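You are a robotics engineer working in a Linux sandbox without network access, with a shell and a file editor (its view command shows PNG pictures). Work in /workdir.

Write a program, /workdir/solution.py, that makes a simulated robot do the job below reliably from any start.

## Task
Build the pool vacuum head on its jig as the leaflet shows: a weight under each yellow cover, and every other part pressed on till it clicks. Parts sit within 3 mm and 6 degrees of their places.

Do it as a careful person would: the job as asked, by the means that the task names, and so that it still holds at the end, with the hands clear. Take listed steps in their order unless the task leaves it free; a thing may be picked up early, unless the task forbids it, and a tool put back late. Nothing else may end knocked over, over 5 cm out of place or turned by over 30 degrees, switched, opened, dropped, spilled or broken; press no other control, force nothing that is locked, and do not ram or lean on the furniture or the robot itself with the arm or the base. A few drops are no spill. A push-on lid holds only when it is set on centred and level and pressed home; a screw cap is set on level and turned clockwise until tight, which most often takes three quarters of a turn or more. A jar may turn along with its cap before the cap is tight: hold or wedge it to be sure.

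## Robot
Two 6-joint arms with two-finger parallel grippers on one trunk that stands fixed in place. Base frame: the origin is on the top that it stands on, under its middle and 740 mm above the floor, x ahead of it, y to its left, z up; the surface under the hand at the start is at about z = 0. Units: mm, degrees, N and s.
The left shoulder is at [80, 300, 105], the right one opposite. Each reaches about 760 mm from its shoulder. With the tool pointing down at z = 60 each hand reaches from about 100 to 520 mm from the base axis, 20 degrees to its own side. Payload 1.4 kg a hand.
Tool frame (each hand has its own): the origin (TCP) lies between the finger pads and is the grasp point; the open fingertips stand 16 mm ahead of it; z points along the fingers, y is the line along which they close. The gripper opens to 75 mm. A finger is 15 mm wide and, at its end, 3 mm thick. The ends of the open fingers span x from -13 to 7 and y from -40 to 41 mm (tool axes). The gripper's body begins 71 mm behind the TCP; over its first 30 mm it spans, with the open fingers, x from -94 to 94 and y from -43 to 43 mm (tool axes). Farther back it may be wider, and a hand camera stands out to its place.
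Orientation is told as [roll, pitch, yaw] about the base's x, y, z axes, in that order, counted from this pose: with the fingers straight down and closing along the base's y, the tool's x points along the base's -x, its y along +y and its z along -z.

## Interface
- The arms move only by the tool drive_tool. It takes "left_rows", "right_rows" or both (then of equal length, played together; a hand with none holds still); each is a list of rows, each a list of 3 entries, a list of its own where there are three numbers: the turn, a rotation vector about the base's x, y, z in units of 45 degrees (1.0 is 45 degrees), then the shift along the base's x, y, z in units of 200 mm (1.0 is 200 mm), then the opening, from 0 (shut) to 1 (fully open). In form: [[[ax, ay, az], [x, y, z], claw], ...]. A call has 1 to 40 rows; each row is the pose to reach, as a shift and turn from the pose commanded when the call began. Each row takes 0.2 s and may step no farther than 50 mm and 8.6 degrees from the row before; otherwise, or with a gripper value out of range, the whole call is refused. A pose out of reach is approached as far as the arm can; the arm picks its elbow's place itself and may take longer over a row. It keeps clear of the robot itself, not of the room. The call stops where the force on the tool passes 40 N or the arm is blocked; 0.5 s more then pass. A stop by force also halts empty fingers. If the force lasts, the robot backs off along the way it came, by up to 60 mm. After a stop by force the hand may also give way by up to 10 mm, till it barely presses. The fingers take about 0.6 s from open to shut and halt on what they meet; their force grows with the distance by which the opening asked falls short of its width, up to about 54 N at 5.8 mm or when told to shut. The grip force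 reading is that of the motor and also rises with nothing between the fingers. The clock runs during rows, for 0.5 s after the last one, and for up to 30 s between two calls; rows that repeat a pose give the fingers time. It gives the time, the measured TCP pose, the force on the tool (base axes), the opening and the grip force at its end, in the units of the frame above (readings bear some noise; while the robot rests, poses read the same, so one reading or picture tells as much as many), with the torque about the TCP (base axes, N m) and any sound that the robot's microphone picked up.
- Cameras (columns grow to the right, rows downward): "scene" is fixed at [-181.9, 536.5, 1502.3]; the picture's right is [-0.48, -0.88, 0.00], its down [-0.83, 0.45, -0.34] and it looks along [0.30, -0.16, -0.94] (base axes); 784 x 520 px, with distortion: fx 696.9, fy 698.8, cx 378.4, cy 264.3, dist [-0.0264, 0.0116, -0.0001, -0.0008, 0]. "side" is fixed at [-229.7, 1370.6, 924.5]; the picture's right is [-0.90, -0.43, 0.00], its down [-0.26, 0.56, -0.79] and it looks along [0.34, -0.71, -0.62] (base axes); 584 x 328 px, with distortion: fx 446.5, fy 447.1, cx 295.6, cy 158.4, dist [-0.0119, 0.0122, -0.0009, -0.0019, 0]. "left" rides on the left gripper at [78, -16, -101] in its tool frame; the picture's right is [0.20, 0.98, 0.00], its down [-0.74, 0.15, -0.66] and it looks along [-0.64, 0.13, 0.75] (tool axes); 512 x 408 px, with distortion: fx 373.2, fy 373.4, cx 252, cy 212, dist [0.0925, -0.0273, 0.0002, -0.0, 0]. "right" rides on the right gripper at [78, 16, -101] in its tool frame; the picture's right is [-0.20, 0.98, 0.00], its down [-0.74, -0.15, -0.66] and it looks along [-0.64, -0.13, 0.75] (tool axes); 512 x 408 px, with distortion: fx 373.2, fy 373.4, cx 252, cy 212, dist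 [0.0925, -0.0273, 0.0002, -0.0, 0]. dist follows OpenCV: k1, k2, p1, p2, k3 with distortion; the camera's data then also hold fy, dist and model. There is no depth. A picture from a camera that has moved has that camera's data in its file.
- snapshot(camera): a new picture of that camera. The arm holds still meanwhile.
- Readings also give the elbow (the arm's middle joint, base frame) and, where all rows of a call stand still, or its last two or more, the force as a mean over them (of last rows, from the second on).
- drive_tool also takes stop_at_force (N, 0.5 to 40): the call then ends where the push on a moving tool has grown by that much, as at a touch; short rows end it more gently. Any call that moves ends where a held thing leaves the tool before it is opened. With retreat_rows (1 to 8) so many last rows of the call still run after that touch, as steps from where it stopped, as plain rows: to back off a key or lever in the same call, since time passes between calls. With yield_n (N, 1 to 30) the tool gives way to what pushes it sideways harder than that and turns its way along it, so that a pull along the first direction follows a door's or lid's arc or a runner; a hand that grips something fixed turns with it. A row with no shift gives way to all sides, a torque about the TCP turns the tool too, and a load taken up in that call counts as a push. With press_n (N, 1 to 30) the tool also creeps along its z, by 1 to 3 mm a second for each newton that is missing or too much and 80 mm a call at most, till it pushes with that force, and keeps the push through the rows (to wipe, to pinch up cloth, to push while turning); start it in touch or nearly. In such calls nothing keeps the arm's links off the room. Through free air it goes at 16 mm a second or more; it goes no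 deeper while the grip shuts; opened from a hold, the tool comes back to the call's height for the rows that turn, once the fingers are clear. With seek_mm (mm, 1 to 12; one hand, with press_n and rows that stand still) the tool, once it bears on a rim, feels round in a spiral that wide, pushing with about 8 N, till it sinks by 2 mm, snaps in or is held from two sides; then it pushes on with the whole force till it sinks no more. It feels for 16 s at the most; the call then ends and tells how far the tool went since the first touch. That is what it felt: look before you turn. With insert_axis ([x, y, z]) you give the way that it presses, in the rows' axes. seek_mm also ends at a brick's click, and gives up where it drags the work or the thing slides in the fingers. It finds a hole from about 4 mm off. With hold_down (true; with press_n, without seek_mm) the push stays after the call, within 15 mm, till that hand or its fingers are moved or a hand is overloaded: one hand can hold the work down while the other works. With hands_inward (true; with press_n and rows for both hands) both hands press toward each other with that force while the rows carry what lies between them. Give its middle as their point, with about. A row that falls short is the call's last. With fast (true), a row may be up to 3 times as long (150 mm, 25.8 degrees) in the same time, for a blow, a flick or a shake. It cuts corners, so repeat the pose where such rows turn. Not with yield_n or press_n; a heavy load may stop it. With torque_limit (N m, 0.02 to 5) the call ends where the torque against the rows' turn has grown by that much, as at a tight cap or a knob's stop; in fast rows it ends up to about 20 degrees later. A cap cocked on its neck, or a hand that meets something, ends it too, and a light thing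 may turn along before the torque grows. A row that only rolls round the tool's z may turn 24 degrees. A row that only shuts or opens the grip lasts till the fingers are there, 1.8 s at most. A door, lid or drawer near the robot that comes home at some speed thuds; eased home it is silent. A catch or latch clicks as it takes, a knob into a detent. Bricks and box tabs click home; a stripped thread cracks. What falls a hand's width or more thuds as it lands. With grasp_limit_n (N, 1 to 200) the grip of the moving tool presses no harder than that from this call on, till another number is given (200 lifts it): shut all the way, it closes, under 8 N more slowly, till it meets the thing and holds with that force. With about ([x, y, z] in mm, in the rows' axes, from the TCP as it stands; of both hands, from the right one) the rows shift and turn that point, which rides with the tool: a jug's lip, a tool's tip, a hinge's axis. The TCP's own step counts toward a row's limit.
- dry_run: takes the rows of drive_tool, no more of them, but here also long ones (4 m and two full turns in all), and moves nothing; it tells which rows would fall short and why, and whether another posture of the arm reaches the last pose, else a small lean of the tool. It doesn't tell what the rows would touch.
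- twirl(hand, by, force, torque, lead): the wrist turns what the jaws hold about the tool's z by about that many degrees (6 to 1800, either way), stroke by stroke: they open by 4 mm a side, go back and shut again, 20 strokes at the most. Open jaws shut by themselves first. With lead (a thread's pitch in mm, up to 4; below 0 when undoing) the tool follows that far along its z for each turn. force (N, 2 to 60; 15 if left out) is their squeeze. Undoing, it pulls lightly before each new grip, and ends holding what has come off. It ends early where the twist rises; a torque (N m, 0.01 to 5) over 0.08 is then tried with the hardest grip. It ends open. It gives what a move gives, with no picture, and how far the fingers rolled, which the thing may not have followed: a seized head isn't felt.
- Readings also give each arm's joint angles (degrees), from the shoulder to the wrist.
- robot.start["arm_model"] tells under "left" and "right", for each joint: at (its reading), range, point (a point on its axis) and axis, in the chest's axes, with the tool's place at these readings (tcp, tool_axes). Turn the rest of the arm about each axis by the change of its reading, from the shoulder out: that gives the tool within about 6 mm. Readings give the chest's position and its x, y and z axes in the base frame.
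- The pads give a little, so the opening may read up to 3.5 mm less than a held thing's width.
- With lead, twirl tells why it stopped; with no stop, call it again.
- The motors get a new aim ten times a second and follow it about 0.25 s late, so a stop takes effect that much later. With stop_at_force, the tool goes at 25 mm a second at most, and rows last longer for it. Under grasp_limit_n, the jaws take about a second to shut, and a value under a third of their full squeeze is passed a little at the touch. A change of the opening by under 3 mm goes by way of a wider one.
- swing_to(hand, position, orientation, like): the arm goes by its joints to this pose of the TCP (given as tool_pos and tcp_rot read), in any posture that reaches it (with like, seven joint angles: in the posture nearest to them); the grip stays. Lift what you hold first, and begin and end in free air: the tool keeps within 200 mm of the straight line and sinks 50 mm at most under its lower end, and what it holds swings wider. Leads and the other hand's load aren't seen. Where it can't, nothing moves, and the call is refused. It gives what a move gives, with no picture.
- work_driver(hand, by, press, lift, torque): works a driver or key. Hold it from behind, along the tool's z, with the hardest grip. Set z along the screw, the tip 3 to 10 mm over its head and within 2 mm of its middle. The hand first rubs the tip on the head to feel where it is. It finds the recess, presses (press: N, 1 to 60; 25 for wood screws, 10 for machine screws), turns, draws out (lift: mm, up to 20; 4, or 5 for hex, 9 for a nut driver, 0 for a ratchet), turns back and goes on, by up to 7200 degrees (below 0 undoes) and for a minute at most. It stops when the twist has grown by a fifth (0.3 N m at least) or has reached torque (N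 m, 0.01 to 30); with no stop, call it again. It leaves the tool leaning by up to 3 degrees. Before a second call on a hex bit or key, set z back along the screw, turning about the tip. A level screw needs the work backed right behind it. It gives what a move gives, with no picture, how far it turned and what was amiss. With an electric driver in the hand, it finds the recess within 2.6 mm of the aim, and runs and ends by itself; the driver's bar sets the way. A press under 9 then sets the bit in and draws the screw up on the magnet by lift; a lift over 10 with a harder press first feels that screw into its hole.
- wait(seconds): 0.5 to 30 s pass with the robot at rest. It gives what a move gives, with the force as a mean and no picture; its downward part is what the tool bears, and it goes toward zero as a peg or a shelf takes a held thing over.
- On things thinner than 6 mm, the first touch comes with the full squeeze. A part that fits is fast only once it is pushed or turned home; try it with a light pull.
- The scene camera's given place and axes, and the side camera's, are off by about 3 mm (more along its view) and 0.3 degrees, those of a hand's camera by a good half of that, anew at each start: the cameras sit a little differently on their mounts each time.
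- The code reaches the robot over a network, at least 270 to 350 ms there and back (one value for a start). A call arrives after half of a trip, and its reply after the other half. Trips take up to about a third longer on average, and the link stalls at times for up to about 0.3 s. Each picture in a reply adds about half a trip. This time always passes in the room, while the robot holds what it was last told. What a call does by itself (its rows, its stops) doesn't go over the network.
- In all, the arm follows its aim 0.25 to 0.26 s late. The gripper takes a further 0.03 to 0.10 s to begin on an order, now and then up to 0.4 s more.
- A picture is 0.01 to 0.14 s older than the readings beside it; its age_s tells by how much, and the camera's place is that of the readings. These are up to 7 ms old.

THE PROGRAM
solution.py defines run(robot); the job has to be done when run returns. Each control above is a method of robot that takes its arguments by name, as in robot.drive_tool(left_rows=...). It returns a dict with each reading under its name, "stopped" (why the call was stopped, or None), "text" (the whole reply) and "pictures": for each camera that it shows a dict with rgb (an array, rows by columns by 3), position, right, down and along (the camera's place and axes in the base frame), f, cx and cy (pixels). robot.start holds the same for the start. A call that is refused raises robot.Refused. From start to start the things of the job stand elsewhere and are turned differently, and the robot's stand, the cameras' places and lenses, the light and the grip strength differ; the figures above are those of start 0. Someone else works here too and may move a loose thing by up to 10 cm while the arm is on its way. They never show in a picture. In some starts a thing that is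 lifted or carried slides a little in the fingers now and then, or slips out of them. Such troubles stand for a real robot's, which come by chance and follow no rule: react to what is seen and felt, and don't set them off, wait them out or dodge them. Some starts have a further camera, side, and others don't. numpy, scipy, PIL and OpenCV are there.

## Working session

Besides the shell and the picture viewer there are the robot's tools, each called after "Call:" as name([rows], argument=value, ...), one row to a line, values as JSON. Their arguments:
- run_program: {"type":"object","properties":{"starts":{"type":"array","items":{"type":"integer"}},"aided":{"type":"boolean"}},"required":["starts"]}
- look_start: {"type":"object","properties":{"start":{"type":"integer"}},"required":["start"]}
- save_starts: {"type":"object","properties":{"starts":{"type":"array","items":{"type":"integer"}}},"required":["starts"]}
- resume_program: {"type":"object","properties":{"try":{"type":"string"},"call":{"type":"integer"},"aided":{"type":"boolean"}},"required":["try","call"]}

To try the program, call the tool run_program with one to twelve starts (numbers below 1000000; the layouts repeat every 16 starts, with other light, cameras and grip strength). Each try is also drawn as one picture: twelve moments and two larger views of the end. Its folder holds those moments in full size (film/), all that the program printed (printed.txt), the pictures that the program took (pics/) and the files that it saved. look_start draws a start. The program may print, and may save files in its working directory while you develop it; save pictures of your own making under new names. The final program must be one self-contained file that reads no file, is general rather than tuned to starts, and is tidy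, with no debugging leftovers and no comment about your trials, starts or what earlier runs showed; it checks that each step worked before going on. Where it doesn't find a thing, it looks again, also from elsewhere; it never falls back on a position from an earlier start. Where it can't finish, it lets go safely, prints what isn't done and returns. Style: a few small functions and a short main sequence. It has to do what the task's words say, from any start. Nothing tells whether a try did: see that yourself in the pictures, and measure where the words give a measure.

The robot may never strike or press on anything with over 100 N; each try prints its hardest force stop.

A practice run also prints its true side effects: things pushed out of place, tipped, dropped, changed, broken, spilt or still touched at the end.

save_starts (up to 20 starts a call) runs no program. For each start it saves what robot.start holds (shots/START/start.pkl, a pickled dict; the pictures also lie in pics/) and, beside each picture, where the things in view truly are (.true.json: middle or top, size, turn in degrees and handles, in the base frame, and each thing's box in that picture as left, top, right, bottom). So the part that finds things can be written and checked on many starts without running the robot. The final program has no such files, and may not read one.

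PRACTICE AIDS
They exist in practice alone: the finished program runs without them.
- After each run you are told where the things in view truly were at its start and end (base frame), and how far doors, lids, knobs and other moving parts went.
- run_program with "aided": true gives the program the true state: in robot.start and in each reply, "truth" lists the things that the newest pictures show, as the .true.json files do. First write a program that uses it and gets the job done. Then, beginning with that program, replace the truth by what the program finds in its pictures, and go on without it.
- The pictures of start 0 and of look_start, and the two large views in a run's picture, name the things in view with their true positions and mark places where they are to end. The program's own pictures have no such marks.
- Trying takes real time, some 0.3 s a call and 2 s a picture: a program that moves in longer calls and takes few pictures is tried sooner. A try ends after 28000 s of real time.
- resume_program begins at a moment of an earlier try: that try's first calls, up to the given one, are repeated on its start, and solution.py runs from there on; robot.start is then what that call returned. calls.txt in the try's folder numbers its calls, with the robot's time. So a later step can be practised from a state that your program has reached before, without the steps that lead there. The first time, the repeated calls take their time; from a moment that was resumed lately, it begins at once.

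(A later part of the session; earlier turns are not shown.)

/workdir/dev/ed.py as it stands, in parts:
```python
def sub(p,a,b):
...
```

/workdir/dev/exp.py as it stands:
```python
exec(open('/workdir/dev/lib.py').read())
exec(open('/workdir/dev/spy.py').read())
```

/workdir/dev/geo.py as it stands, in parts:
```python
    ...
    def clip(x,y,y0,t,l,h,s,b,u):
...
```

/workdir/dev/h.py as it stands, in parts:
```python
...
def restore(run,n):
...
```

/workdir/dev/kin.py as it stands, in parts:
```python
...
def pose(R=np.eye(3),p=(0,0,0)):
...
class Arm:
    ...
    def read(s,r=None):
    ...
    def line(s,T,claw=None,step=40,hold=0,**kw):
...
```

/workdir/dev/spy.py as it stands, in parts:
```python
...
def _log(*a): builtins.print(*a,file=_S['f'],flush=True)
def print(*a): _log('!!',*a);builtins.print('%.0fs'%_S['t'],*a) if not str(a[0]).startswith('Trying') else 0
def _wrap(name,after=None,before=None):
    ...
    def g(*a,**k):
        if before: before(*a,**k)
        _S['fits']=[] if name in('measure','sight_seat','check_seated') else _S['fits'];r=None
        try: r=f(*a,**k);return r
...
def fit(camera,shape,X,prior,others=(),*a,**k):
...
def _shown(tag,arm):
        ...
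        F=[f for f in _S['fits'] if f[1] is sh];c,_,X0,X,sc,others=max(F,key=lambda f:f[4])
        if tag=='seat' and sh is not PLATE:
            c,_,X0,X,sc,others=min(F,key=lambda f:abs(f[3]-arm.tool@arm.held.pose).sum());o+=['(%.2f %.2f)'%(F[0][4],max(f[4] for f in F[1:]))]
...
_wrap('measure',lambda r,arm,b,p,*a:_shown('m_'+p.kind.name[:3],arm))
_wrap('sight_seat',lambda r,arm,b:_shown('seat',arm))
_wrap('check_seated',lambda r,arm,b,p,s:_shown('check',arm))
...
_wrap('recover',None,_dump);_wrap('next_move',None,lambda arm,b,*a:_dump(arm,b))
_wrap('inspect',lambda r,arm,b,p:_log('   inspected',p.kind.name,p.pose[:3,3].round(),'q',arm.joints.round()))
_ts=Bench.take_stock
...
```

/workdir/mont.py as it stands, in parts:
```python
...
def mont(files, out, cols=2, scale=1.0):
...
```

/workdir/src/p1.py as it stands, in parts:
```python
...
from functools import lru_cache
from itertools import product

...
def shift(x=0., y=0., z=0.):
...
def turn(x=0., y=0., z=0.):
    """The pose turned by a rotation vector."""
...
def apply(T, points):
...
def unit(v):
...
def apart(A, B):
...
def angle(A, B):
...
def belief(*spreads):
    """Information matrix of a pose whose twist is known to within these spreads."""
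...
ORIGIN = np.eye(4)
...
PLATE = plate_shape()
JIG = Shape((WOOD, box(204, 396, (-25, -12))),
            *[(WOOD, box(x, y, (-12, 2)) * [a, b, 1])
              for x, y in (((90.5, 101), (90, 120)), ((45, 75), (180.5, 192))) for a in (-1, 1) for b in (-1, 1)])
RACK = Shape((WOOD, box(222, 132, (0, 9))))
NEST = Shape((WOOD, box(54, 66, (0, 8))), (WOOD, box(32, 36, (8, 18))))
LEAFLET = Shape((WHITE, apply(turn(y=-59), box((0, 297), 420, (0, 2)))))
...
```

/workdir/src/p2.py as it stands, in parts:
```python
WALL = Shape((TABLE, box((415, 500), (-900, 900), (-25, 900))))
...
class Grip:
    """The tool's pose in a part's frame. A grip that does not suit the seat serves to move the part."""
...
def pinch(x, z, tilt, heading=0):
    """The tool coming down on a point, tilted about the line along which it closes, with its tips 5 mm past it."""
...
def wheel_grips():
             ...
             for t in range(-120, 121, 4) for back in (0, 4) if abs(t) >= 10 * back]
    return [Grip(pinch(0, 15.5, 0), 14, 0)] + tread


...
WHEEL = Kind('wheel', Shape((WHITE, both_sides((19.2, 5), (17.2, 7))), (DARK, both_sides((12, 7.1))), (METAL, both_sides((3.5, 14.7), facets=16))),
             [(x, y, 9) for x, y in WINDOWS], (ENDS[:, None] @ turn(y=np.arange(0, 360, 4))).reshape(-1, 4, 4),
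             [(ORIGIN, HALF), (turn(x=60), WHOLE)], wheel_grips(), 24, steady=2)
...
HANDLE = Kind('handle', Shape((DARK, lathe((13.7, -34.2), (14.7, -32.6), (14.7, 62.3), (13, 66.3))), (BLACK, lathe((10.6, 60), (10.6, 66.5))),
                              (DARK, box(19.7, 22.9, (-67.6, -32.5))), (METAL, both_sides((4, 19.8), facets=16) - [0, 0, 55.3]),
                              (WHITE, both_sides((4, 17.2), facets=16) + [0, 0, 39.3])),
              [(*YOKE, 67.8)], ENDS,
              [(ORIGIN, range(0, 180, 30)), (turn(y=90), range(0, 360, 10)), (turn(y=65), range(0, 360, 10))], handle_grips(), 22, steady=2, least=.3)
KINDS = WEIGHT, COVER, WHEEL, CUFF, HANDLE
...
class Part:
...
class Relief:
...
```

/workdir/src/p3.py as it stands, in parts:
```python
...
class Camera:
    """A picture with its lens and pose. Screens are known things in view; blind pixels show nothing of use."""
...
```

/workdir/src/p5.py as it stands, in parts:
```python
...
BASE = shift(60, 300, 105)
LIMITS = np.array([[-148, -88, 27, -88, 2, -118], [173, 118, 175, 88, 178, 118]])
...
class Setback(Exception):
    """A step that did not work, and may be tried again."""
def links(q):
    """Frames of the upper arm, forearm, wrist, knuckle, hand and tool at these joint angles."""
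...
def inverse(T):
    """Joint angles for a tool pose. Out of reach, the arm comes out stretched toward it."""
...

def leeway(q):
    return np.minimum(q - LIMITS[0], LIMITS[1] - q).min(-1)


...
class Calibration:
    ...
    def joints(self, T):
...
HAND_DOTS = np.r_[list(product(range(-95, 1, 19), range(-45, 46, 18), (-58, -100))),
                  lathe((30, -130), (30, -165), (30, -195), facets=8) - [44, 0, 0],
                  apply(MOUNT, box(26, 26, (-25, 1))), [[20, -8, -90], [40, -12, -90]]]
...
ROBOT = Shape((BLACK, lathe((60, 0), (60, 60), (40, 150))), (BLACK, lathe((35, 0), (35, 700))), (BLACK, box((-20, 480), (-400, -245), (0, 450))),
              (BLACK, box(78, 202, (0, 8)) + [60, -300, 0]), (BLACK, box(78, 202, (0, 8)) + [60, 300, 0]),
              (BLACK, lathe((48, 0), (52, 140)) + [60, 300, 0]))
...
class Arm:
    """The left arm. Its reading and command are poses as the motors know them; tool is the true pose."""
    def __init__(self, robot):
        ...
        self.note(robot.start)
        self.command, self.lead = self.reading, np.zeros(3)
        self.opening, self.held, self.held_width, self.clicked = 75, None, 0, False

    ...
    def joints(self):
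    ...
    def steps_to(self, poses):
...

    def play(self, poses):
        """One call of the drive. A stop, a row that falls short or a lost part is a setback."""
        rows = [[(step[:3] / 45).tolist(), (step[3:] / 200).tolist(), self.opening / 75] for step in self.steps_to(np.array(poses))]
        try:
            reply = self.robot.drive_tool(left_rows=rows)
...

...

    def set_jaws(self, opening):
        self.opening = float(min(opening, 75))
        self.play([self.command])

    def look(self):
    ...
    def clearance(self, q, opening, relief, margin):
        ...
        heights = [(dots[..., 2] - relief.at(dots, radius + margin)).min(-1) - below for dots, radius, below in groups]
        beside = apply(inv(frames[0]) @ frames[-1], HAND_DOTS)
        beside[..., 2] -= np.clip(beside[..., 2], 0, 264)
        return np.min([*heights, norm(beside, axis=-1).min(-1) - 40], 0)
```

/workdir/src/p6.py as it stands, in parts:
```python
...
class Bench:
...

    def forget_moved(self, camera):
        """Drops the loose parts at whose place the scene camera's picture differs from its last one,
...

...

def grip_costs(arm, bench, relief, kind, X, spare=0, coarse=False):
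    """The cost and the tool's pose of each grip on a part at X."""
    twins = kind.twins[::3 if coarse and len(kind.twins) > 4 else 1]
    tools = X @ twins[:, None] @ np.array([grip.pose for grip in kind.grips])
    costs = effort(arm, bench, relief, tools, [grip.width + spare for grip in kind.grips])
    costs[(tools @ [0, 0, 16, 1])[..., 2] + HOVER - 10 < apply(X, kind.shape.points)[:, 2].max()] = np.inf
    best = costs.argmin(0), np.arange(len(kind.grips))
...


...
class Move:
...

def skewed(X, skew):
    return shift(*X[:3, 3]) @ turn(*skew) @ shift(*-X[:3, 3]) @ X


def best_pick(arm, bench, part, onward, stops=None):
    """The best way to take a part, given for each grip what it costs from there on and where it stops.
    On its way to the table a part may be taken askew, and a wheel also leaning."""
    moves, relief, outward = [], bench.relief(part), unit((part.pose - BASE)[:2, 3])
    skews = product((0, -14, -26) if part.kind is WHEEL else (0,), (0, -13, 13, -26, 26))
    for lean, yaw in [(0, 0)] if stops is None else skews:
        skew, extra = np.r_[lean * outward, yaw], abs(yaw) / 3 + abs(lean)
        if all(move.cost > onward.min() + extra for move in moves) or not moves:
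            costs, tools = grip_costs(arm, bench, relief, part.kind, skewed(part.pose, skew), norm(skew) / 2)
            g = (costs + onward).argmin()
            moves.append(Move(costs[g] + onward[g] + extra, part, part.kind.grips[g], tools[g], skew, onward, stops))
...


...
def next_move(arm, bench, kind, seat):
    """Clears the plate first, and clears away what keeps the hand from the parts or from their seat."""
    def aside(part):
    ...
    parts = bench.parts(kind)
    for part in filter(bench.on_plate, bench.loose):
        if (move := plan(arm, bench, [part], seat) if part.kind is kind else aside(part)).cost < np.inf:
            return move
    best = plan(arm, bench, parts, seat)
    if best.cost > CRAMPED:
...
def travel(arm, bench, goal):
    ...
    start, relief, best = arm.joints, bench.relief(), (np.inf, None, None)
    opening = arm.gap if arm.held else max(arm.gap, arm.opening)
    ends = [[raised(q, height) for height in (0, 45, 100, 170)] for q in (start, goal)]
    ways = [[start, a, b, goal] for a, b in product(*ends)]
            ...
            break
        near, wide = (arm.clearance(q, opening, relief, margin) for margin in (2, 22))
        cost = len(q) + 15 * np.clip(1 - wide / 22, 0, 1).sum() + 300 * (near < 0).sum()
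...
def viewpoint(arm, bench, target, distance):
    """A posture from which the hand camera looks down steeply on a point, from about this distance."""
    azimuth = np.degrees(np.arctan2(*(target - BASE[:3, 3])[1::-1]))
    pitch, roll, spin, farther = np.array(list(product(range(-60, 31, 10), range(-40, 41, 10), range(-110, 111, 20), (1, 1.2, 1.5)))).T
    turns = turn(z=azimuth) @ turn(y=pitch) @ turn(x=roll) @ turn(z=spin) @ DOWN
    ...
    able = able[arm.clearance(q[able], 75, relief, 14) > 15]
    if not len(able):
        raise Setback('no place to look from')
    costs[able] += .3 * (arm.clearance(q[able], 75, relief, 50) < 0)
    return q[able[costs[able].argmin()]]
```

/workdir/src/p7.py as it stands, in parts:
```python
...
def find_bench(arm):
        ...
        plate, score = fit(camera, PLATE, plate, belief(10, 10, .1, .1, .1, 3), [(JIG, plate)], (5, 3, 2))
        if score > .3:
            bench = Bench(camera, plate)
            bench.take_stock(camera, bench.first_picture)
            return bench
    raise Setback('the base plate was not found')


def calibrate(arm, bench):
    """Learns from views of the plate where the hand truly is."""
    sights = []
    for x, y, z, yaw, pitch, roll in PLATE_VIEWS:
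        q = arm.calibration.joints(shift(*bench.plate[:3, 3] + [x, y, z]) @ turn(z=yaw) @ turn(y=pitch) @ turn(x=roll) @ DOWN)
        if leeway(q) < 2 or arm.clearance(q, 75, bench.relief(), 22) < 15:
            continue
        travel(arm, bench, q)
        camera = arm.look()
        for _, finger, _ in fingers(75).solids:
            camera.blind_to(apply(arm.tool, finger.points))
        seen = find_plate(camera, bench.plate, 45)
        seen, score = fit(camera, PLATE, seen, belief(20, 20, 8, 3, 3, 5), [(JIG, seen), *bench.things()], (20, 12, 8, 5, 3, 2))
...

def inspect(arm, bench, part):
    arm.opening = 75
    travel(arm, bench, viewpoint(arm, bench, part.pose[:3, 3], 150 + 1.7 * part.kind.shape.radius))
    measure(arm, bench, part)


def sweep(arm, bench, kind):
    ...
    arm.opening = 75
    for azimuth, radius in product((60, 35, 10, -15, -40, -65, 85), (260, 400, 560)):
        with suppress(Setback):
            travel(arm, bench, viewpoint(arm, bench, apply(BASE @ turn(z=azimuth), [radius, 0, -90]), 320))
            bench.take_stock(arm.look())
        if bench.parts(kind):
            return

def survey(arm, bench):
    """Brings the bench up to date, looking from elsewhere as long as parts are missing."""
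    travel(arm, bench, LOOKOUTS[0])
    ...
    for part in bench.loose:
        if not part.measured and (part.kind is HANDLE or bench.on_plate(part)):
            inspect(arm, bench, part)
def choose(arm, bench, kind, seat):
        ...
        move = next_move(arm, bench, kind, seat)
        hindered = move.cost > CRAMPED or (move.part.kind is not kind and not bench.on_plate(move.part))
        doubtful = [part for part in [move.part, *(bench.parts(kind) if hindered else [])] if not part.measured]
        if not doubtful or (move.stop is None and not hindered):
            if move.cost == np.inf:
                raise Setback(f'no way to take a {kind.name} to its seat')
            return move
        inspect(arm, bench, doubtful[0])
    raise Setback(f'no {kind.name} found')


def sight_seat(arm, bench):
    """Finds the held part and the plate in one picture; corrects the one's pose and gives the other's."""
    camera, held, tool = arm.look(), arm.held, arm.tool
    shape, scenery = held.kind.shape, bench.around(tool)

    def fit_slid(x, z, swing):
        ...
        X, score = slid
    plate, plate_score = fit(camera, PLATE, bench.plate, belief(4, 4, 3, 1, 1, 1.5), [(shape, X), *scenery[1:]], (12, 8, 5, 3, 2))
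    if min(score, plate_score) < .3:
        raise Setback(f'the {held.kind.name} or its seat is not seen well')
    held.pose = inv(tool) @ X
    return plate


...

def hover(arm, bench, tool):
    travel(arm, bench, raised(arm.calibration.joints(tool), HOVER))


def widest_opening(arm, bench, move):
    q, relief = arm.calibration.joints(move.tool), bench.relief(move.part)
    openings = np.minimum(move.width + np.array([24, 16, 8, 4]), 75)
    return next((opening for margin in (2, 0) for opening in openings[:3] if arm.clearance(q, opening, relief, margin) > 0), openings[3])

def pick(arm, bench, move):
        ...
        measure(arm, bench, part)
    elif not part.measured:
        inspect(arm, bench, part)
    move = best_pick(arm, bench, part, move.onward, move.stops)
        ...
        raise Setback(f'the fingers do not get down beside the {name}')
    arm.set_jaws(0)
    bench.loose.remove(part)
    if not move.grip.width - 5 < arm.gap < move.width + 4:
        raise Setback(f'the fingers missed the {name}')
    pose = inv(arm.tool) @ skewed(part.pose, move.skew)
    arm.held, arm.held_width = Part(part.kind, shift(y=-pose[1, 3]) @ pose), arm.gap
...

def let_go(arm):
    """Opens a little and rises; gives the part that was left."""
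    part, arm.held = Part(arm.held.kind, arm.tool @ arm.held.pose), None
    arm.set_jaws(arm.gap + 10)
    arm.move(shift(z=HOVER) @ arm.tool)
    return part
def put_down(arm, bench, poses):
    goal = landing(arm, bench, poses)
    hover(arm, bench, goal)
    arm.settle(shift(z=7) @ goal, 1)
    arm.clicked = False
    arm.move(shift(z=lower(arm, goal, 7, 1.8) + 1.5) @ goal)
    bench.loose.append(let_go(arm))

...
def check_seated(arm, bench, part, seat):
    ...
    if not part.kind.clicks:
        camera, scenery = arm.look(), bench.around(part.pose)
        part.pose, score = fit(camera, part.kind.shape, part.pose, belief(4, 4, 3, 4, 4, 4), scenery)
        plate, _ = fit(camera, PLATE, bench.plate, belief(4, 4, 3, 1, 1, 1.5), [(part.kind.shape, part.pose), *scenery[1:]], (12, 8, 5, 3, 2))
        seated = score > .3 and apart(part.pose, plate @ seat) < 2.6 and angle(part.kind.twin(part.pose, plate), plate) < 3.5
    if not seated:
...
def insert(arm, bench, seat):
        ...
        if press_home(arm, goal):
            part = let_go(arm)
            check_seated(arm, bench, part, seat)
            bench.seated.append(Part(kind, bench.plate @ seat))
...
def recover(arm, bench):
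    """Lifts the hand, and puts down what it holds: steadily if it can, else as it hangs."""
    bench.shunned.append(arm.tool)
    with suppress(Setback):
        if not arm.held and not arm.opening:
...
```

```bash
cd /workdir; cat > t43.py <<'E'
exec(open('dev/h.py').read())
B,free=pickle.load(open('runs/020_start41/../../guard2.pkl','rb')) if os.path.exists('guard2.pkl') else (None,None)
E
cat > t43.py <<'E'
exec(open('t42.py').read().split('Uf,_=')[0])
q=inverse(B);p=[90,-16,-112,1]
W=(inv(BASE@turn(z=-q[:,0]))@B@p)[:,:3];V=(B@p)[:,:3]-BASE[:3,3];Uu=(U@p)[:,:3]
ims=[]
for A,i,j,k in ((W,1,0,2),(V,1,0,2),(Uu,1,0,2),(W,0,2,1)):
    im=np.full((500,700,3),255,np.uint8);cv2.line(im,(350,0),(350,500),0);cv2.line(im,(0,400),(700,400),0)
    for r in (50,100): cv2.circle(im,(350,400),int(r*2.5),(200,200,200))
    col=cv2.applyColorMap(np.clip((A[:,k]-A[:,k].min())/np.ptp(A[:,k])*255,0,255).astype(np.uint8)[None],cv2.COLORMAP_JET)[0]
    for a,c in zip(A,col): cv2.circle(im,(int(350+2.5*a[i]),int(400-2.5*a[j])),4,c.tolist(),-1)
    cv2.putText(im,'%d..%d'%(A[:,k].min(),A[:,k].max()),(5,20),0,.6,0);ims.append(im)
mont(ims,'v/a.png',2,1)
E
python t43.py
```

```text
146 260
```

View /workdir/v/a.png

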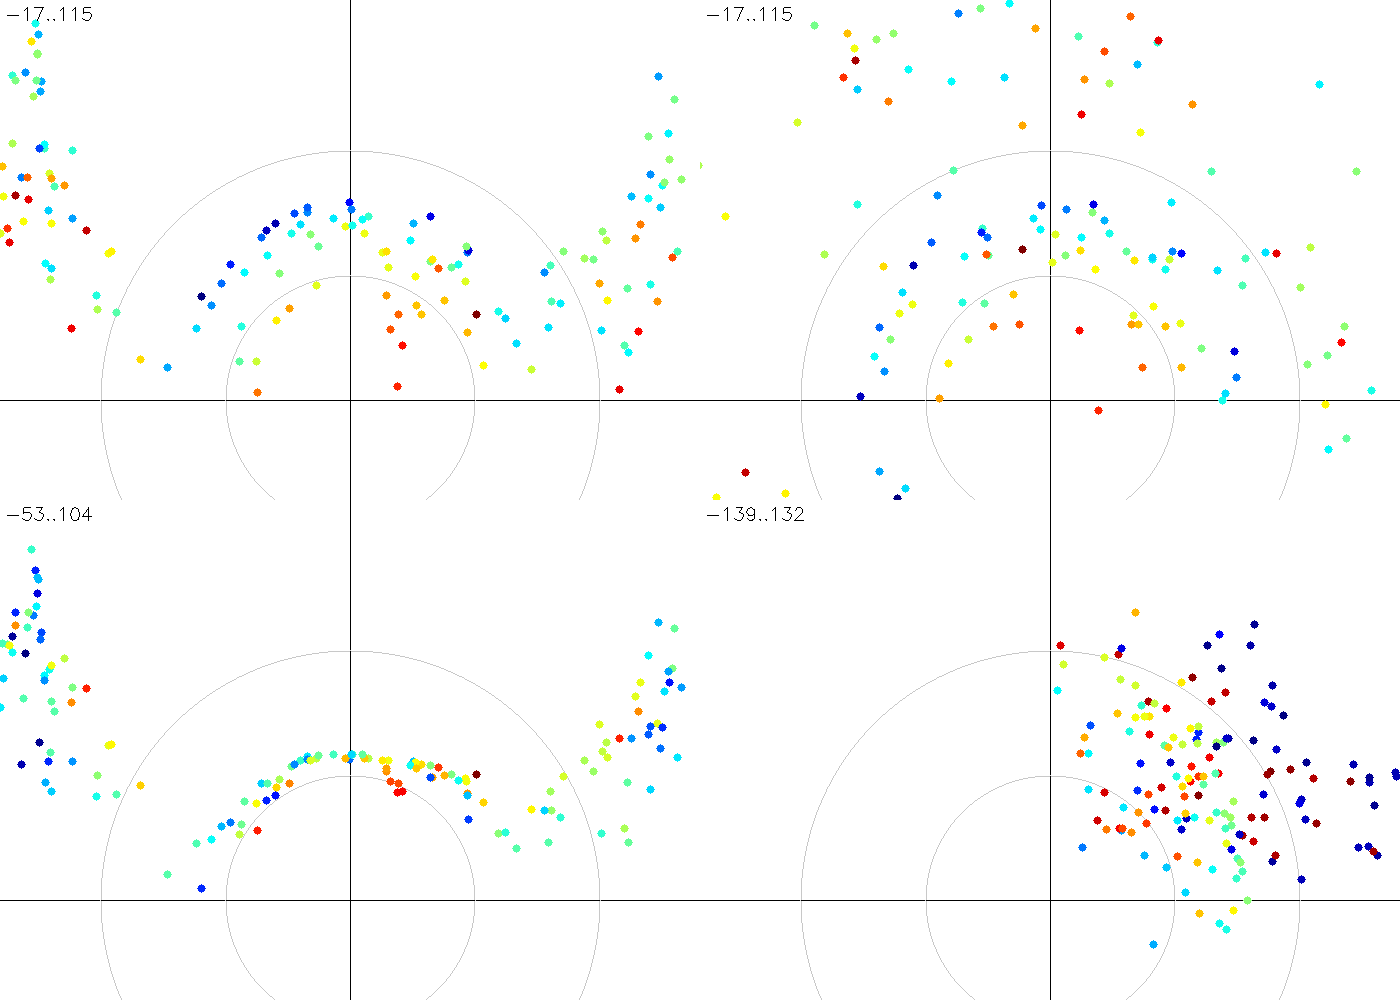

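```bash
cd /workdir; cat > t43.py <<'E'
exec(open('t42.py').read().split('Uf,_=')[0])
q=inverse(B);Uf,_=cam(free)
def model(p,U):
    out=[]
    for k in range(len(p)//7):
        h,a,d,s=p[7*k:7*k+3],p[7*k+3:7*k+5],p[7*k+5],p[7*k+6]
        x=(U@np.r_[h,1])[:,:2]-a
        out.append(norm(x*[1,s],axis=1)-d)
    return np.min(out,0)
rng=np.random.default_rng(0)
for K in (2,3):
    best=None
    for t in range(30):
        p0=np.concatenate([[90,-16,-112,0,10,58,.8]]+[np.r_[rng.normal([-20,0,-80],[30,30,20]),0,0,70,1] for _ in range(K-1)])
        lo,hi=np.tile([-100,-60,-125,-20,-30,20,.5],K),np.tile([130,60,0,20,30,130,1.3],K)
        r=least_squares(lambda p:np.r_[model(p,U),np.minimum(model(p,Uf)-5,0),(p-p0)/60],p0.clip(lo+.01,hi-.01),bounds=(lo,hi),loss='soft_l1',f_scale=3)
        if best is None or r.cost<best.cost: best=r
    e=model(best.x,U);print(K,best.x.reshape(-1,7).round(1),np.percentile(e,[0,5,25,50,75,95,100]),model(best.x,Uf).min())
hand=apply(U,HAND_DOTS)
for off,s in ((0,1),(10,1),(10,.8),(10,.6),(5,.7)):
  for name,D in (('all',HAND_DOTS),('two',np.array([[90,-16,-112],[-20,0,-90]])),('3',np.array([[90,-16,-112],[-44,0,-90]]))):
    h=apply(U,D);d=norm((h[...,:2]-[0,off])*[1,s],axis=-1).min(1);print(off,s,name,np.percentile(d,[0,5,25,50,75,95,100]))
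E
python t43.py
```

```text
146 260
2 [[ 112.7  -10.5 -125.     7.5   18.3   30.2    0.5]
 [ -20.7   -1.7   -0.    20.    -5.9   48.6    0.7]] [-38.91 -16.72  -1.94   1.67   6.52  18.43  46.39] -26.930947306453618
3 [[ 116.3  -19.4 -125.    -0.3    7.4   32.8    0.5]
 [  -9.6  -41.2  -25.4   20.   -30.    33.1    0.5]
 [  13.9   60.    -0.    -3.6  -14.8   20.     0.5]] [-11.78  -8.49  -2.15   1.2    4.53  11.99  35.39] -13.489350346284757
0 1 all [11.25 29.86 40.99 46.04 59.43 70.09 92.14]
0 1 two [ 46.32  52.09  58.86  85.57 111.8  126.47 144.55]
0 1 3 [ 46.32  52.09  58.86  88.58 114.8  134.71 146.49]
10 1 all [13.22 29.63 39.66 47.02 59.84 71.19 89.86]
10 1 two [ 44.02  53.86  59.19  81.87 111.77 127.72 142.58]
10 1 3 [ 44.02  53.86  59.19  83.49 114.33 135.87 147.91]
10 0.8 all [13.22 29.48 38.31 43.58 57.21 69.38 88.38]
10 0.8 two [ 43.7   49.75  56.69  77.28 107.01 125.8  141.89]
10 0.8 3 [ 43.7   49.75  56.69  77.62 111.09 130.93 145.43]
10 0.6 all [13.22 27.01 34.57 41.98 56.18 69.01 86.56]
10 0.6 two [ 39.29  43.6   53.25  65.69 102.47 121.78 138.9 ]
10 0.6 3 [ 39.29  43.6   53.25  66.61 103.28 125.4  145.43]
5 0.7 all [12.05 28.69 36.56 42.54 56.96 69.02 88.42]
5 0.7 two [ 40.49  46.67  55.44  73.46 105.24 124.08 139.43]
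5 0.7 3 [ 40.49  46.67  55.44  75.99 107.89 127.93 145.48]
```

```bash
cd /workdir; grep -h "^cal" runs/0*/out.txt | sed 's/.*[0-9] \[/[/' | awk '{print $1,$2,$3}' | tr -d '[' | sort -n | awk 'NR<3||NR%4==0' | tr '\n' ';'; grep -h "^cal" runs/0*/out.txt | sed 's/^[^[]*\[//' | awk '{print $1}' | sort -n | tr '\n' ' '; cat > t44.py <<'E'
exec(open('dev/h.py').read())
def room(q):
    fr=links(q);c=(inv(fr[0])@fr[-1]@[90,-16,-112,1])[...,:3];c[...,2]-=c[...,2].clip(-60,264);return norm((c-[0,10,0])*[1,.8,1],axis=-1)-58
for r in (120,128,135,147,160):
  for y in (0,-95):
    P=shift(60+r,300+y,34)@turn(y=np.arange(-32,25,4))@WHEEL.grips[0].pose;q=inverse(P)
    print(r,y,*['%d:%d/%d'%(p,a,b) for p,a,b in zip(np.arange(-32,25,4),room(q),leeway(q))])
E
python t44.py
```

```text
-26.41 0.38 0.85;-25.39 1.24 0.87;-18.97 1.44 1.09;-11.74 -1.05 0.38;-2.7 6.24 -0.27;-0.22 -0.07 -0.;-0.13 0.04 0.09;-0.03 0.62 0.31; 0.02 -0.01; 0.18 -0.14; 6.94 -4.25;13.07 11.71 -1.23;-26.41 -25.39 -24.93 -18.97 -18.93 -12.13 -11.95 -11.74 -8.36 -7.67 -3.09 -2.75 -2.7 -2.56 -2.15 -0.25 -0.22 -0.22 -0.14 -0.13 -0.13 -0.1 -0.09 -0.06 -0.03 0.02 0.02 0.02 0.09 0.1 0.15 0.18 0.19 4.84 5.12 6.94 7.44 11.7 11.76 13.07 13.12 13.14 21.1 120 0 -32:-29/20 -28:-33/23 -24:-36/25 -20:-37/26 -16:-35/26 -12:-32/25 -8:-27/24 -4:-22/23 0:-16/22 4:-11/21 8:-5/19 12:0/18 16:3/16 20:7/14 24:11/13
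120 -95 -32:26/26 -28:31/27 -24:35/29 -20:38/29 -16:41/29 -12:43/28 -8:45/27 -4:47/26 0:49/24 4:50/23 8:52/21 12:53/19 16:54/18 20:55/16 24:55/14
128 0 -32:-29/21 -28:-34/23 -24:-36/25 -20:-36/27 -16:-33/27 -12:-29/26 -8:-23/25 -4:-17/24 0:-11/23 4:-6/21 8:0/20 12:4/18 16:8/16 20:12/14 24:16/13
128 -95 -32:25/26 -28:30/28 -24:34/29 -20:37/31 -16:40/30 -12:43/29 -8:46/28 -4:48/26 0:50/25 4:52/23 8:54/21 12:55/19 16:56/17 20:57/15 24:58/13
135 0 -32:-31/21 -28:-35/23 -24:-37/25 -20:-35/28 -16:-31/29 -12:-26/28 -8:-19/26 -4:-13/25 0:-7/23 4:-1/22 8:3/20 12:8/18 16:13/16 20:17/14 24:20/12
135 -95 -32:24/26 -28:29/28 -24:34/30 -20:37/32 -16:41/31 -12:44/30 -8:47/28 -4:49/27 0:52/25 4:54/23 8:56/21 12:57/19 16:59/17 20:59/15 24:60/13
147 0 -32:-33/21 -28:-36/24 -24:-36/26 -20:-32/29 -16:-26/31 -12:-19/29 -8:-12/28 -4:-5/26 0:0/24 4:6/23 8:11/21 12:16/18 16:20/16 20:24/14 24:27/12
147 -95 -32:23/26 -28:29/28 -24:34/31 -20:38/33 -16:42/33 -12:46/31 -8:50/30 -4:53/28 0:55/26 4:58/24 8:60/22 12:61/19 16:63/17 20:63/15 24:64/12
160 0 -32:-36/22 -28:-36/25 -24:-32/27 -20:-26/30 -16:-18/32 -12:-11/31 -8:-3/29 -4:2/27 0:9/25 4:15/23 8:20/21 12:25/19 16:29/16 20:32/14 24:35/11
160 -95 -32:24/27 -28:30/29 -24:35/32 -20:41/34 -16:45/34 -12:50/33 -8:54/31 -4:57/28 0:60/26 4:63/24 8:65/22 12:66/19 16:67/17 20:68/14 24:68/11
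```

```bash
cd /workdir; rm -rf src_bak2; cp -r src src_bak2; python - <<'E'
exec(open('/workdir/dev/ed.py').read())
# guard
sub('p5.py','''def leeway(q):
    return np.minimum(q - LIMITS[0], LIMITS[1] - q).min(-1)
''','''def camera_room(frames):
    """How much nearer to the upper arm the drive would let the hand camera come."""
    camera = (inv(frames[0]) @ frames[-1] @ [90, -16, -112, 1])[..., :3]
    camera[..., 2] -= np.clip(camera[..., 2], -60, 264)
    return norm((camera - [0, 10, 0]) * [1, .8, 1], axis=-1) - 58


def leeway(q):
    """How many degrees a posture is from what the arm cannot do."""
    return np.minimum(np.minimum(q - LIMITS[0], LIMITS[1] - q).min(-1), camera_room(links(q)) / 1.5)
''')
sub('p5.py','''        beside = apply(inv(frames[0]) @ frames[-1], HAND_DOTS)
        beside[..., 2] -= np.clip(beside[..., 2], 0, 264)
        return np.min([*heights, norm(beside, axis=-1).min(-1) - 40], 0)''','''        return np.min([*heights, camera_room(frames) + margin], 0)''')
# jaws
sub('p5.py','''    def play(self, poses):
        """One call of the drive. A stop, a row that falls short or a lost part is a setback."""
        rows = [[(step[:3] / 45).tolist(), (step[3:] / 200).tolist(), self.opening / 75] for step in self.steps_to(np.array(poses))]
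''','''    def play(self, poses, openings=None):
        """One call of the drive. A stop, a row that falls short or a lost part is a setback."""
        rows = [[(step[:3] / 45).tolist(), (step[3:] / 200).tolist(), float(np.clip(opening / 75, 0, 1))]
                for step, opening in zip(self.steps_to(np.array(poses)), openings or repeat(self.opening))]
''')
sub('p1.py','from itertools import product','from itertools import product, repeat')
sub('p5.py','''    def set_jaws(self, opening):
        self.opening = float(min(opening, 75))
        self.play([self.command])
''','''    def set_jaws(self, *openings):
        self.opening = min(openings[-1], 75)
        self.play([self.command] * len(openings), openings)
''')
# skew about the pinch
sub('p6.py','''def grip_costs(arm, bench, relief, kind, X, spare=0, coarse=False):
    """The cost and the tool's pose of each grip on a part at X."""
    twins = kind.twins[::3 if coarse and len(kind.twins) > 4 else 1]
    tools = X @ twins[:, None] @ np.array([grip.pose for grip in kind.grips])
    costs = effort(arm, bench, relief, tools, [grip.width + spare for grip in kind.grips])
''','''def skewed(X, skew, tool):
    """X, turned by a rotation vector about the point that a tool pinches."""
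    pivot = shift(*np.moveaxis(tool @ [0, 0, 11, 1], -1, 0)[:3])
    return pivot @ turn(*skew) @ inv(pivot) @ X


def grip_costs(arm, bench, relief, kind, X, skew=(0, 0, 0), coarse=False):
    """The cost and the tool's pose of each grip on a part at X."""
    twins = kind.twins[::3 if coarse and len(kind.twins) > 4 else 1]
    tools = X @ twins[:, None] @ np.array([grip.pose for grip in kind.grips])
    tools = skewed(tools, skew, tools)
    costs = effort(arm, bench, relief, tools, [grip.width + norm(skew) / 2 for grip in kind.grips])
''')
sub('p6.py','''def skewed(X, skew):
    return shift(*X[:3, 3]) @ turn(*skew) @ shift(*-X[:3, 3]) @ X


''','')
sub('p6.py','''    moves, relief, outward = [], bench.relief(part), unit((part.pose - BASE)[:2, 3])
    skews = product((0, -14, -26) if part.kind is WHEEL else (0,), (0, -13, 13, -26, 26))
    for lean, yaw in [(0, 0)] if stops is None else skews:
        skew, extra = np.r_[lean * outward, yaw], abs(yaw) / 3 + abs(lean)
        if all(move.cost > onward.min() + extra for move in moves) or not moves:
            costs, tools = grip_costs(arm, bench, relief, part.kind, skewed(part.pose, skew), norm(skew) / 2)
''','''    moves, relief, rolling = [], bench.relief(part), unit(np.cross([0, 0, 1], part.pose[:3, 1]))[:2]
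    rolling *= np.sign(rolling @ (part.pose - BASE)[:2, 3])
    skews = product((0, -10, -19, -27), (0, -8, 8, -16, 16)) if part.kind is WHEEL else product([0], (0, -13, 13, -26, 26))
    for lean, yaw in [(0, 0)] if stops is None else skews:
        skew, extra = np.r_[lean * rolling, yaw], abs(yaw) / 2 + abs(lean) / 2
        if all(move.cost > onward.min() + extra for move in moves) or not moves:
            costs, tools = grip_costs(arm, bench, relief, part.kind, part.pose, skew)
''')
sub('p2.py','''    return [Grip(pinch(0, 15.5, 0), 14, 0)] + tread''','''    return [Grip(turn(y=fine) @ pinch(0, 15.5, 0), 14, 0) for fine in (0, 1.3, 2.7)] + tread''')
sub('p7.py','''skewed(part.pose, move.skew)''','''skewed(part.pose, move.skew, arm.tool)''')
sub('p7.py','''    arm.set_jaws(0)
''','''    arm.set_jaws(*np.arange(arm.opening - 4, move.grip.width - 4, -4), 0)
''')
# opening
sub('p7.py','''def widest_opening(arm, bench, move):
    q, relief = arm.calibration.joints(move.tool), bench.relief(move.part)
    openings = np.minimum(move.width + np.array([24, 16, 8, 4]), 75)
''','''def widest_opening(arm, relief, tool, width):
    q, openings = arm.calibration.joints(tool), np.minimum(width + np.array([24, 16, 8, 5]), 75)
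''')
sub('p7.py','''widest_opening(arm, bench, move)''','''widest_opening(arm, bench.relief(part), move.tool, move.width)''')
sub('p7.py','''def let_go(arm):
    """Opens a little and rises; gives the part that was left."""
    part, arm.held = Part(arm.held.kind, arm.tool @ arm.held.pose), None
    arm.set_jaws(arm.gap + 10)
''','''def let_go(arm, bench):
    """Opens gently and rises; gives the part that was left."""
    part, arm.held = Part(arm.held.kind, arm.tool @ arm.held.pose), None
    arm.set_jaws(arm.gap - 1, arm.gap + 3, widest_opening(arm, bench.relief(), arm.tool, arm.gap + 2))
''')
sub('p7.py','let_go(arm))','let_go(arm, bench))')
sub('p7.py','''            part = let_go(arm)
''','''            arm.move(shift(z=-2 if kind.clicks else 0) @ arm.tool)
            part = let_go(arm, bench)
''')
# travel
sub('p6.py','''    opening = arm.gap if arm.held else max(arm.gap, arm.opening)
''','''    opening = arm.gap if arm.held else arm.opening
''')
sub('p6.py','''for margin in (2, 22))''','''for margin in (.5, 22))''')
# views
sub('p6.py','''    """A posture from which the hand camera looks down steeply on a point, from about this distance."""''','''    """A posture from which the hand camera looks down steeply on a point, from about this distance; or None."""''')
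sub('p6.py','(1, 1.2, 1.5)','(1, 1.2, 1.5, 1.9)')
sub('p6.py','''    if not len(able):
        raise Setback('no place to look from')
''','''    if not len(able):
        return None
''')
sub('p7.py','''def inspect(arm, bench, part):
    arm.opening = 75
    travel(arm, bench, viewpoint(arm, bench, part.pose[:3, 3], 150 + 1.7 * part.kind.shape.radius))
    measure(arm, bench, part)
''','''def face(arm, bench, target, distance):
    """Points the hand camera at a place, if it can."""
    q = viewpoint(arm, bench, target, distance)
    if q is not None:
        arm.opening = 75
        travel(arm, bench, q)
    return q is not None


def inspect(arm, bench, part):
    """Has a close look at a part, unless it had one; tells whether it did."""
    if not part.measured and face(arm, bench, part.pose[:3, 3], 150 + 1.7 * part.kind.shape.radius):
        measure(arm, bench, part)
        return True
    return False
''')
sub('p7.py','''    arm.opening = 75
    for azimuth, radius in''','''    for azimuth, radius in''')
sub('p7.py','''            travel(arm, bench, viewpoint(arm, bench, apply(BASE @ turn(z=azimuth), [radius, 0, -90]), 320))
            bench.take_stock(arm.look())
''','''            if face(arm, bench, apply(BASE @ turn(z=azimuth), [radius, 0, -90]), 320):
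                bench.take_stock(arm.look())
''')
sub('p7.py','''        if not part.measured and (part.kind is HANDLE or bench.on_plate(part)):''','''        if part.kind is HANDLE or bench.on_plate(part):''')
sub('p7.py','''    elif not part.measured:
        inspect''','''    else:
        inspect''')
sub('p7.py','''        hindered = move.cost > CRAMPED or (move.part.kind is not kind and not bench.on_plate(move.part))
        doubtful = [part for part in [move.part, *(bench.parts(kind) if hindered else [])] if not part.measured]
        if not doubtful or (move.stop is None and not hindered):
            if move.cost == np.inf:
                raise Setback(f'no way to take a {kind.name} to its seat')
            return move
        inspect(arm, bench, doubtful[0])
''','''        hindered = move.cost > CRAMPED or not (move.part.kind is kind or bench.astray(move.part))
        doubtful = [move.part, *bench.parts(kind)] if hindered else [] if move.stop is None else [move.part]
        if not any(inspect(arm, bench, part) for part in doubtful):
            if move.cost == np.inf:
                raise Setback(f'no way to take a {kind.name} to its seat')
            return move
''')
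# astray
sub('p6.py','''    def forget_moved(''','''    def astray(self, part):
        """Whether a part cannot stay where it is: on the plate, or a wheel on its side, which may roll away."""
        return self.on_plate(part) or (part.kind is WHEEL and abs(part.pose[2, 1]) > .5)

    def forget_moved(''')
sub('p6.py','''    """Clears the plate first, and clears away''','''    """Takes stray parts first, and clears away''')
sub('p6.py','''    for part in filter(bench.on_plate, bench.loose):
        if (move := plan(arm, bench, [part], seat) if part.kind is kind else aside(part)).cost < np.inf:
            return move
''','''    for part in filter(bench.astray, bench.loose):
        move = plan(arm, bench, [part], seat) if part.kind is kind else aside(part)
        if move.cost < (np.inf if bench.on_plate(part) else CRAMPED):
            return move
''')
# shun the aim
sub('p7.py','''def hover(arm, bench, tool):
''','''def hover(arm, bench, tool):
    arm.purpose = [tool]
''')
sub('p7.py','''    bench.shunned.append(arm.tool)
''','''    bench.shunned += arm.purpose
''')
sub('p7.py','''    survey(arm, bench)
    kind, seat''','''    arm.purpose = []
    survey(arm, bench)
    kind, seat''')
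sub('p5.py','''        self.command, self.lead = self.reading, np.zeros(3)
''','''        self.command, self.lead, self.purpose = self.reading, np.zeros(3), []
''')
# sight of the held part
sub('p7.py','''def sight_seat(arm, bench):
    """Finds the held part and the plate in one picture; corrects the one's pose and gives the other's."""
    camera, held, tool = arm.look(), arm.held, arm.tool
    shape, scenery = held.kind.shape, bench.around(tool)
''','''def sight_held(arm, bench, camera):
    """Corrects the held part's pose, as it may have slid in the fingers; tells whether it is seen well."""
    held, tool = arm.held, arm.tool
    shape, scenery = held.kind.shape, bench.around(tool)
''')
sub('p7.py','''    plate, plate_score = fit(camera, PLATE, bench.plate, belief(4, 4, 3, 1, 1, 1.5), [(shape, X), *scenery[1:]], (12, 8, 5, 3, 2))
    if min(score, plate_score) < .3:
        raise Setback(f'the {held.kind.name} or its seat is not seen well')
    held.pose = inv(tool) @ X
    return plate
''','''    if score > .3:
        held.pose = inv(tool) @ X
    return score > .3


def sight_plate(bench, camera, kind, X):
    """The plate's pose in a picture that also shows a part at X, and how well it fits."""
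    return fit(camera, PLATE, bench.plate, belief(4, 4, 3, 1, 1, 1.5), [(kind.shape, X), *bench.around(X)[1:]], (12, 8, 5, 3, 2))


def sight_seat(arm, bench):
    """Finds the held part and the plate in one picture; corrects the one's pose and gives the other's."""
    camera = arm.look()
    seen = sight_held(arm, bench, camera)
    plate, score = sight_plate(bench, camera, arm.held.kind, arm.tool @ arm.held.pose)
    if not seen or score < .3:
        raise Setback(f'the {arm.held.kind.name} or its seat is not seen well')
    return plate
''')
sub('p7.py','''        camera, scenery = arm.look(), bench.around(part.pose)
        part.pose, score = fit(camera, part.kind.shape, part.pose, belief(4, 4, 3, 4, 4, 4), scenery)
        plate, _ = fit(camera, PLATE, bench.plate, belief(4, 4, 3, 1, 1, 1.5), [(part.kind.shape, part.pose), *scenery[1:]], (12, 8, 5, 3, 2))
''','''        camera = arm.look()
        part.pose, score = fit(camera, part.kind.shape, part.pose, belief(4, 4, 3, 4, 4, 4), bench.around(part.pose))
        plate, _ = sight_plate(bench, camera, part.kind, part.pose)
''')
sub('p7.py','''    goal = landing(arm, bench, poses)
    hover(arm, bench, goal)
    arm.settle(shift(z=7) @ goal, 1)
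''','''    hover(arm, bench, landing(arm, bench, poses))
    sight_held(arm, bench, arm.look())
    goal = landing(arm, bench, poses, .1)
    if angle(goal, arm.tool) > 10 or apart(goal, arm.tool) > HOVER + 20:
        hover(arm, bench, goal)
    arm.settle(shift(z=7) @ goal, 1)
''')
E
python - <<'E'
p='/workdir/dev/spy.py';s=open(p).read()
s=s.replace("if name in('measure','sight_seat','check_seated') else","if name in('measure','sight_held','check_seated') else")
s=s.replace("_wrap('sight_seat',lambda r,arm,b:_shown('seat',arm))","_wrap('sight_held',lambda r,arm,b,c:_shown('held',arm) if not b.on_plate(Part(arm.held.kind,arm.tool@arm.held.pose)) else 0)\n_wrap('sight_seat',lambda r,arm,b:_shown('seat',arm))")
s=s.replace("if tag=='seat' and","if tag in('seat','held') and")
s=s.replace("_wrap('inspect',lambda r,arm,b,p:_log(","_wrap('inspect',lambda r,arm,b,p:r is not False and _log(")
open(p,'w').write(s)
E
cat > dev/res.py <<'E'
# resume from a dump: dev/res.txt holds "RUN CALL"
exec(open('/workdir/dev/lib.py').read())
exec(open('/workdir/dev/spy.py').read())
import os
def _run(robot):
    r,n=open('/workdir/dev/res.txt').read().split()[:2];here=os.getcwd();os.chdir('/workdir');H={};exec(open('dev/h.py').read(),H)
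    d=H['dump_at'](r,int(n));first=H['callpic'](r,min(int(l.split()[0]) for l in open(f'runs/{r}/calls.txt') if 'snapshot' in l));os.chdir(here)
    arm=Arm(robot) if 'left_tcp_rot' in robot.start else None
    if arm is None:
        robot.start=robot.r.wait(seconds=.5);arm=Arm(robot)
    vars(arm.calibration).update(d['cal']);arm.opening=min(75,arm.gap)
    b=Bench.__new__(Bench);b.plate=d['plate'];b.leaflet=(LEAFLET,d['leaflet'])
    b.fixtures=[(PLATE,b.plate),(JIG,b.plate),(RACK,d['boards'][0]),(NEST,d['boards'][1])]
    b.ground=Relief(b.fixtures);b.room=Relief([b.leaflet,(WALL,b.plate),(ROBOT,ORIGIN)],b.ground)
    P=lambda L:[Part(KINDS[k],X,l,X,m) for k,X,l,m in L]
    b.loose,b.seated,b.ghosts,b.shunned,b.first_picture=P(d['loose']),P(d['seated']),[],[],Camera(first)
    exec(open('/workdir/dev/res_extra.py').read(),globals(),dict(arm=arm,bench=b))
E
echo "019_start38 637" > dev/res.txt; echo "assemble(arm,bench)" > dev/res_extra.py
cat > t45.py <<'E'
exec(open('dev/h.py').read())
for run,n in (('019_start38',637),('019_start38',639),('019_start41',int(sorted(glob.glob('runs/019_start41/b*'))[-8][-8:-4])),('019_start33',int(sorted(glob.glob('runs/019_start33/b*'))[-8][-8:-4])),('019_start47',23)):
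    a,b=restore(run,n);b.shunned=[];k,s=b.vacant()[0];t=time.process_time()
    m=next_move(a,b,k,b.plate@s);q=a.calibration.joints(m.tool);print(m.part.kind.name,m.part.pose[:3,3].round(),round(m.cost),q.round(),m.width,m.skew.round(),round(time.process_time()-t,1))
E
python t45.py
```

```text
wheel [594. 747.  19.] 44 [-41.  67.  37.  23.  87.  21.] 24.30776406404415 [ -9. -17.  -8.] 12.9
wheel [596. 746.  19.] 40 [-41.  65.  41.  20.  90.  29.] 23.5 [-10. -16.   0.] 12.1
wheel [511. 777.  18.] 15 [-52.  62.  41.  34.  66. -25.] 14.0 [0. 0. 0.] 0.6
handle [520. 621.  66.] 33 [-34.  38.  59.  44.  90.   2.] 28.0 [0. 0. 0.] 42.5
wheel [340. 813.  15.] 23 [-53.  54.  56.  35. 132.  40.] 38.0 [0. 0. 0.] 8.3
```

```bash
cd /workdir; ls; wc -l src/*.py; cat sol_stub.py; cat dev/res.py dev/res.txt dev/res_extra.py; cat dev/exp.py
```

```text
__pycache__
a.txt
b.txt
dev
fv.py
lg.py
mont.py
pg.pkl
pics
poses.pkl
poses2.pkl
runs
shots
sol_stub.py
solution.py
src
src_bak1
src_bak2
start0
t.py
t1.py
t10.py
t11.py
t12.py
t13.py
t14.py
t15.py
t16.py
t17.py
t18.py
t19.py
t2.py
t20.py
t21.py
t22.py
t23.py
t24.py
t25.py
t26.py
t27.py
t28.py
t29.py
t3.py
t30.py
t31.py
t32.py
t33.py
t34.py
t35.py
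t36.py
t37.py
t38.py
t39.py
t4.py
t40.py
t41.py
t42.py
t43.py
t44.py
t45.py
t5.py
t6.py
t7.py
t8.py
t9.py
v
  198 src/p1.py
  132 src/p2.py
  120 src/p3.py
  184 src/p4.py
  240 src/p5.py
  260 src/p6.py
  377 src/p7.py
 1511 total
import sys; sys.path.insert(0,'/workdir/dev')
from exp import run
# resume from a dump: dev/res.txt holds "RUN CALL"
exec(open('/workdir/dev/lib.py').read())
exec(open('/workdir/dev/spy.py').read())
import os
def _run(robot):
    r,n=open('/workdir/dev/res.txt').read().split()[:2];here=os.getcwd();os.chdir('/workdir');H={};exec(open('dev/h.py').read(),H)
    d=H['dump_at'](r,int(n));first=H['callpic'](r,min(int(l.split()[0]) for l in open(f'runs/{r}/calls.txt') if 'snapshot' in l));os.chdir(here)
    arm=Arm(robot) if 'left_tcp_rot' in robot.start else None
    if arm is None:
        robot.start=robot.r.wait(seconds=.5);arm=Arm(robot)
    vars(arm.calibration).update(d['cal']);arm.opening=min(75,arm.gap)
    b=Bench.__new__(Bench);b.plate=d['plate'];b.leaflet=(LEAFLET,d['leaflet'])
    b.fixtures=[(PLATE,b.plate),(JIG,b.plate),(RACK,d['boards'][0]),(NEST,d['boards'][1])]
    b.ground=Relief(b.fixtures);b.room=Relief([b.leaflet,(WALL,b.plate),(ROBOT,ORIGIN)],b.ground)
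    P=lambda L:[Part(KINDS[k],X,l,X,m) for k,X,l,m in L]
    b.loose,b.seated,b.ghosts,b.shunned,b.first_picture=P(d['loose']),P(d['seated']),[],[],Camera(first)
    exec(open('/workdir/dev/res_extra.py').read(),globals(),dict(arm=arm,bench=b))
019_start38 637
assemble(arm,bench)
exec(open('/workdir/dev/lib.py').read())
exec(open('/workdir/dev/spy.py').read())
```

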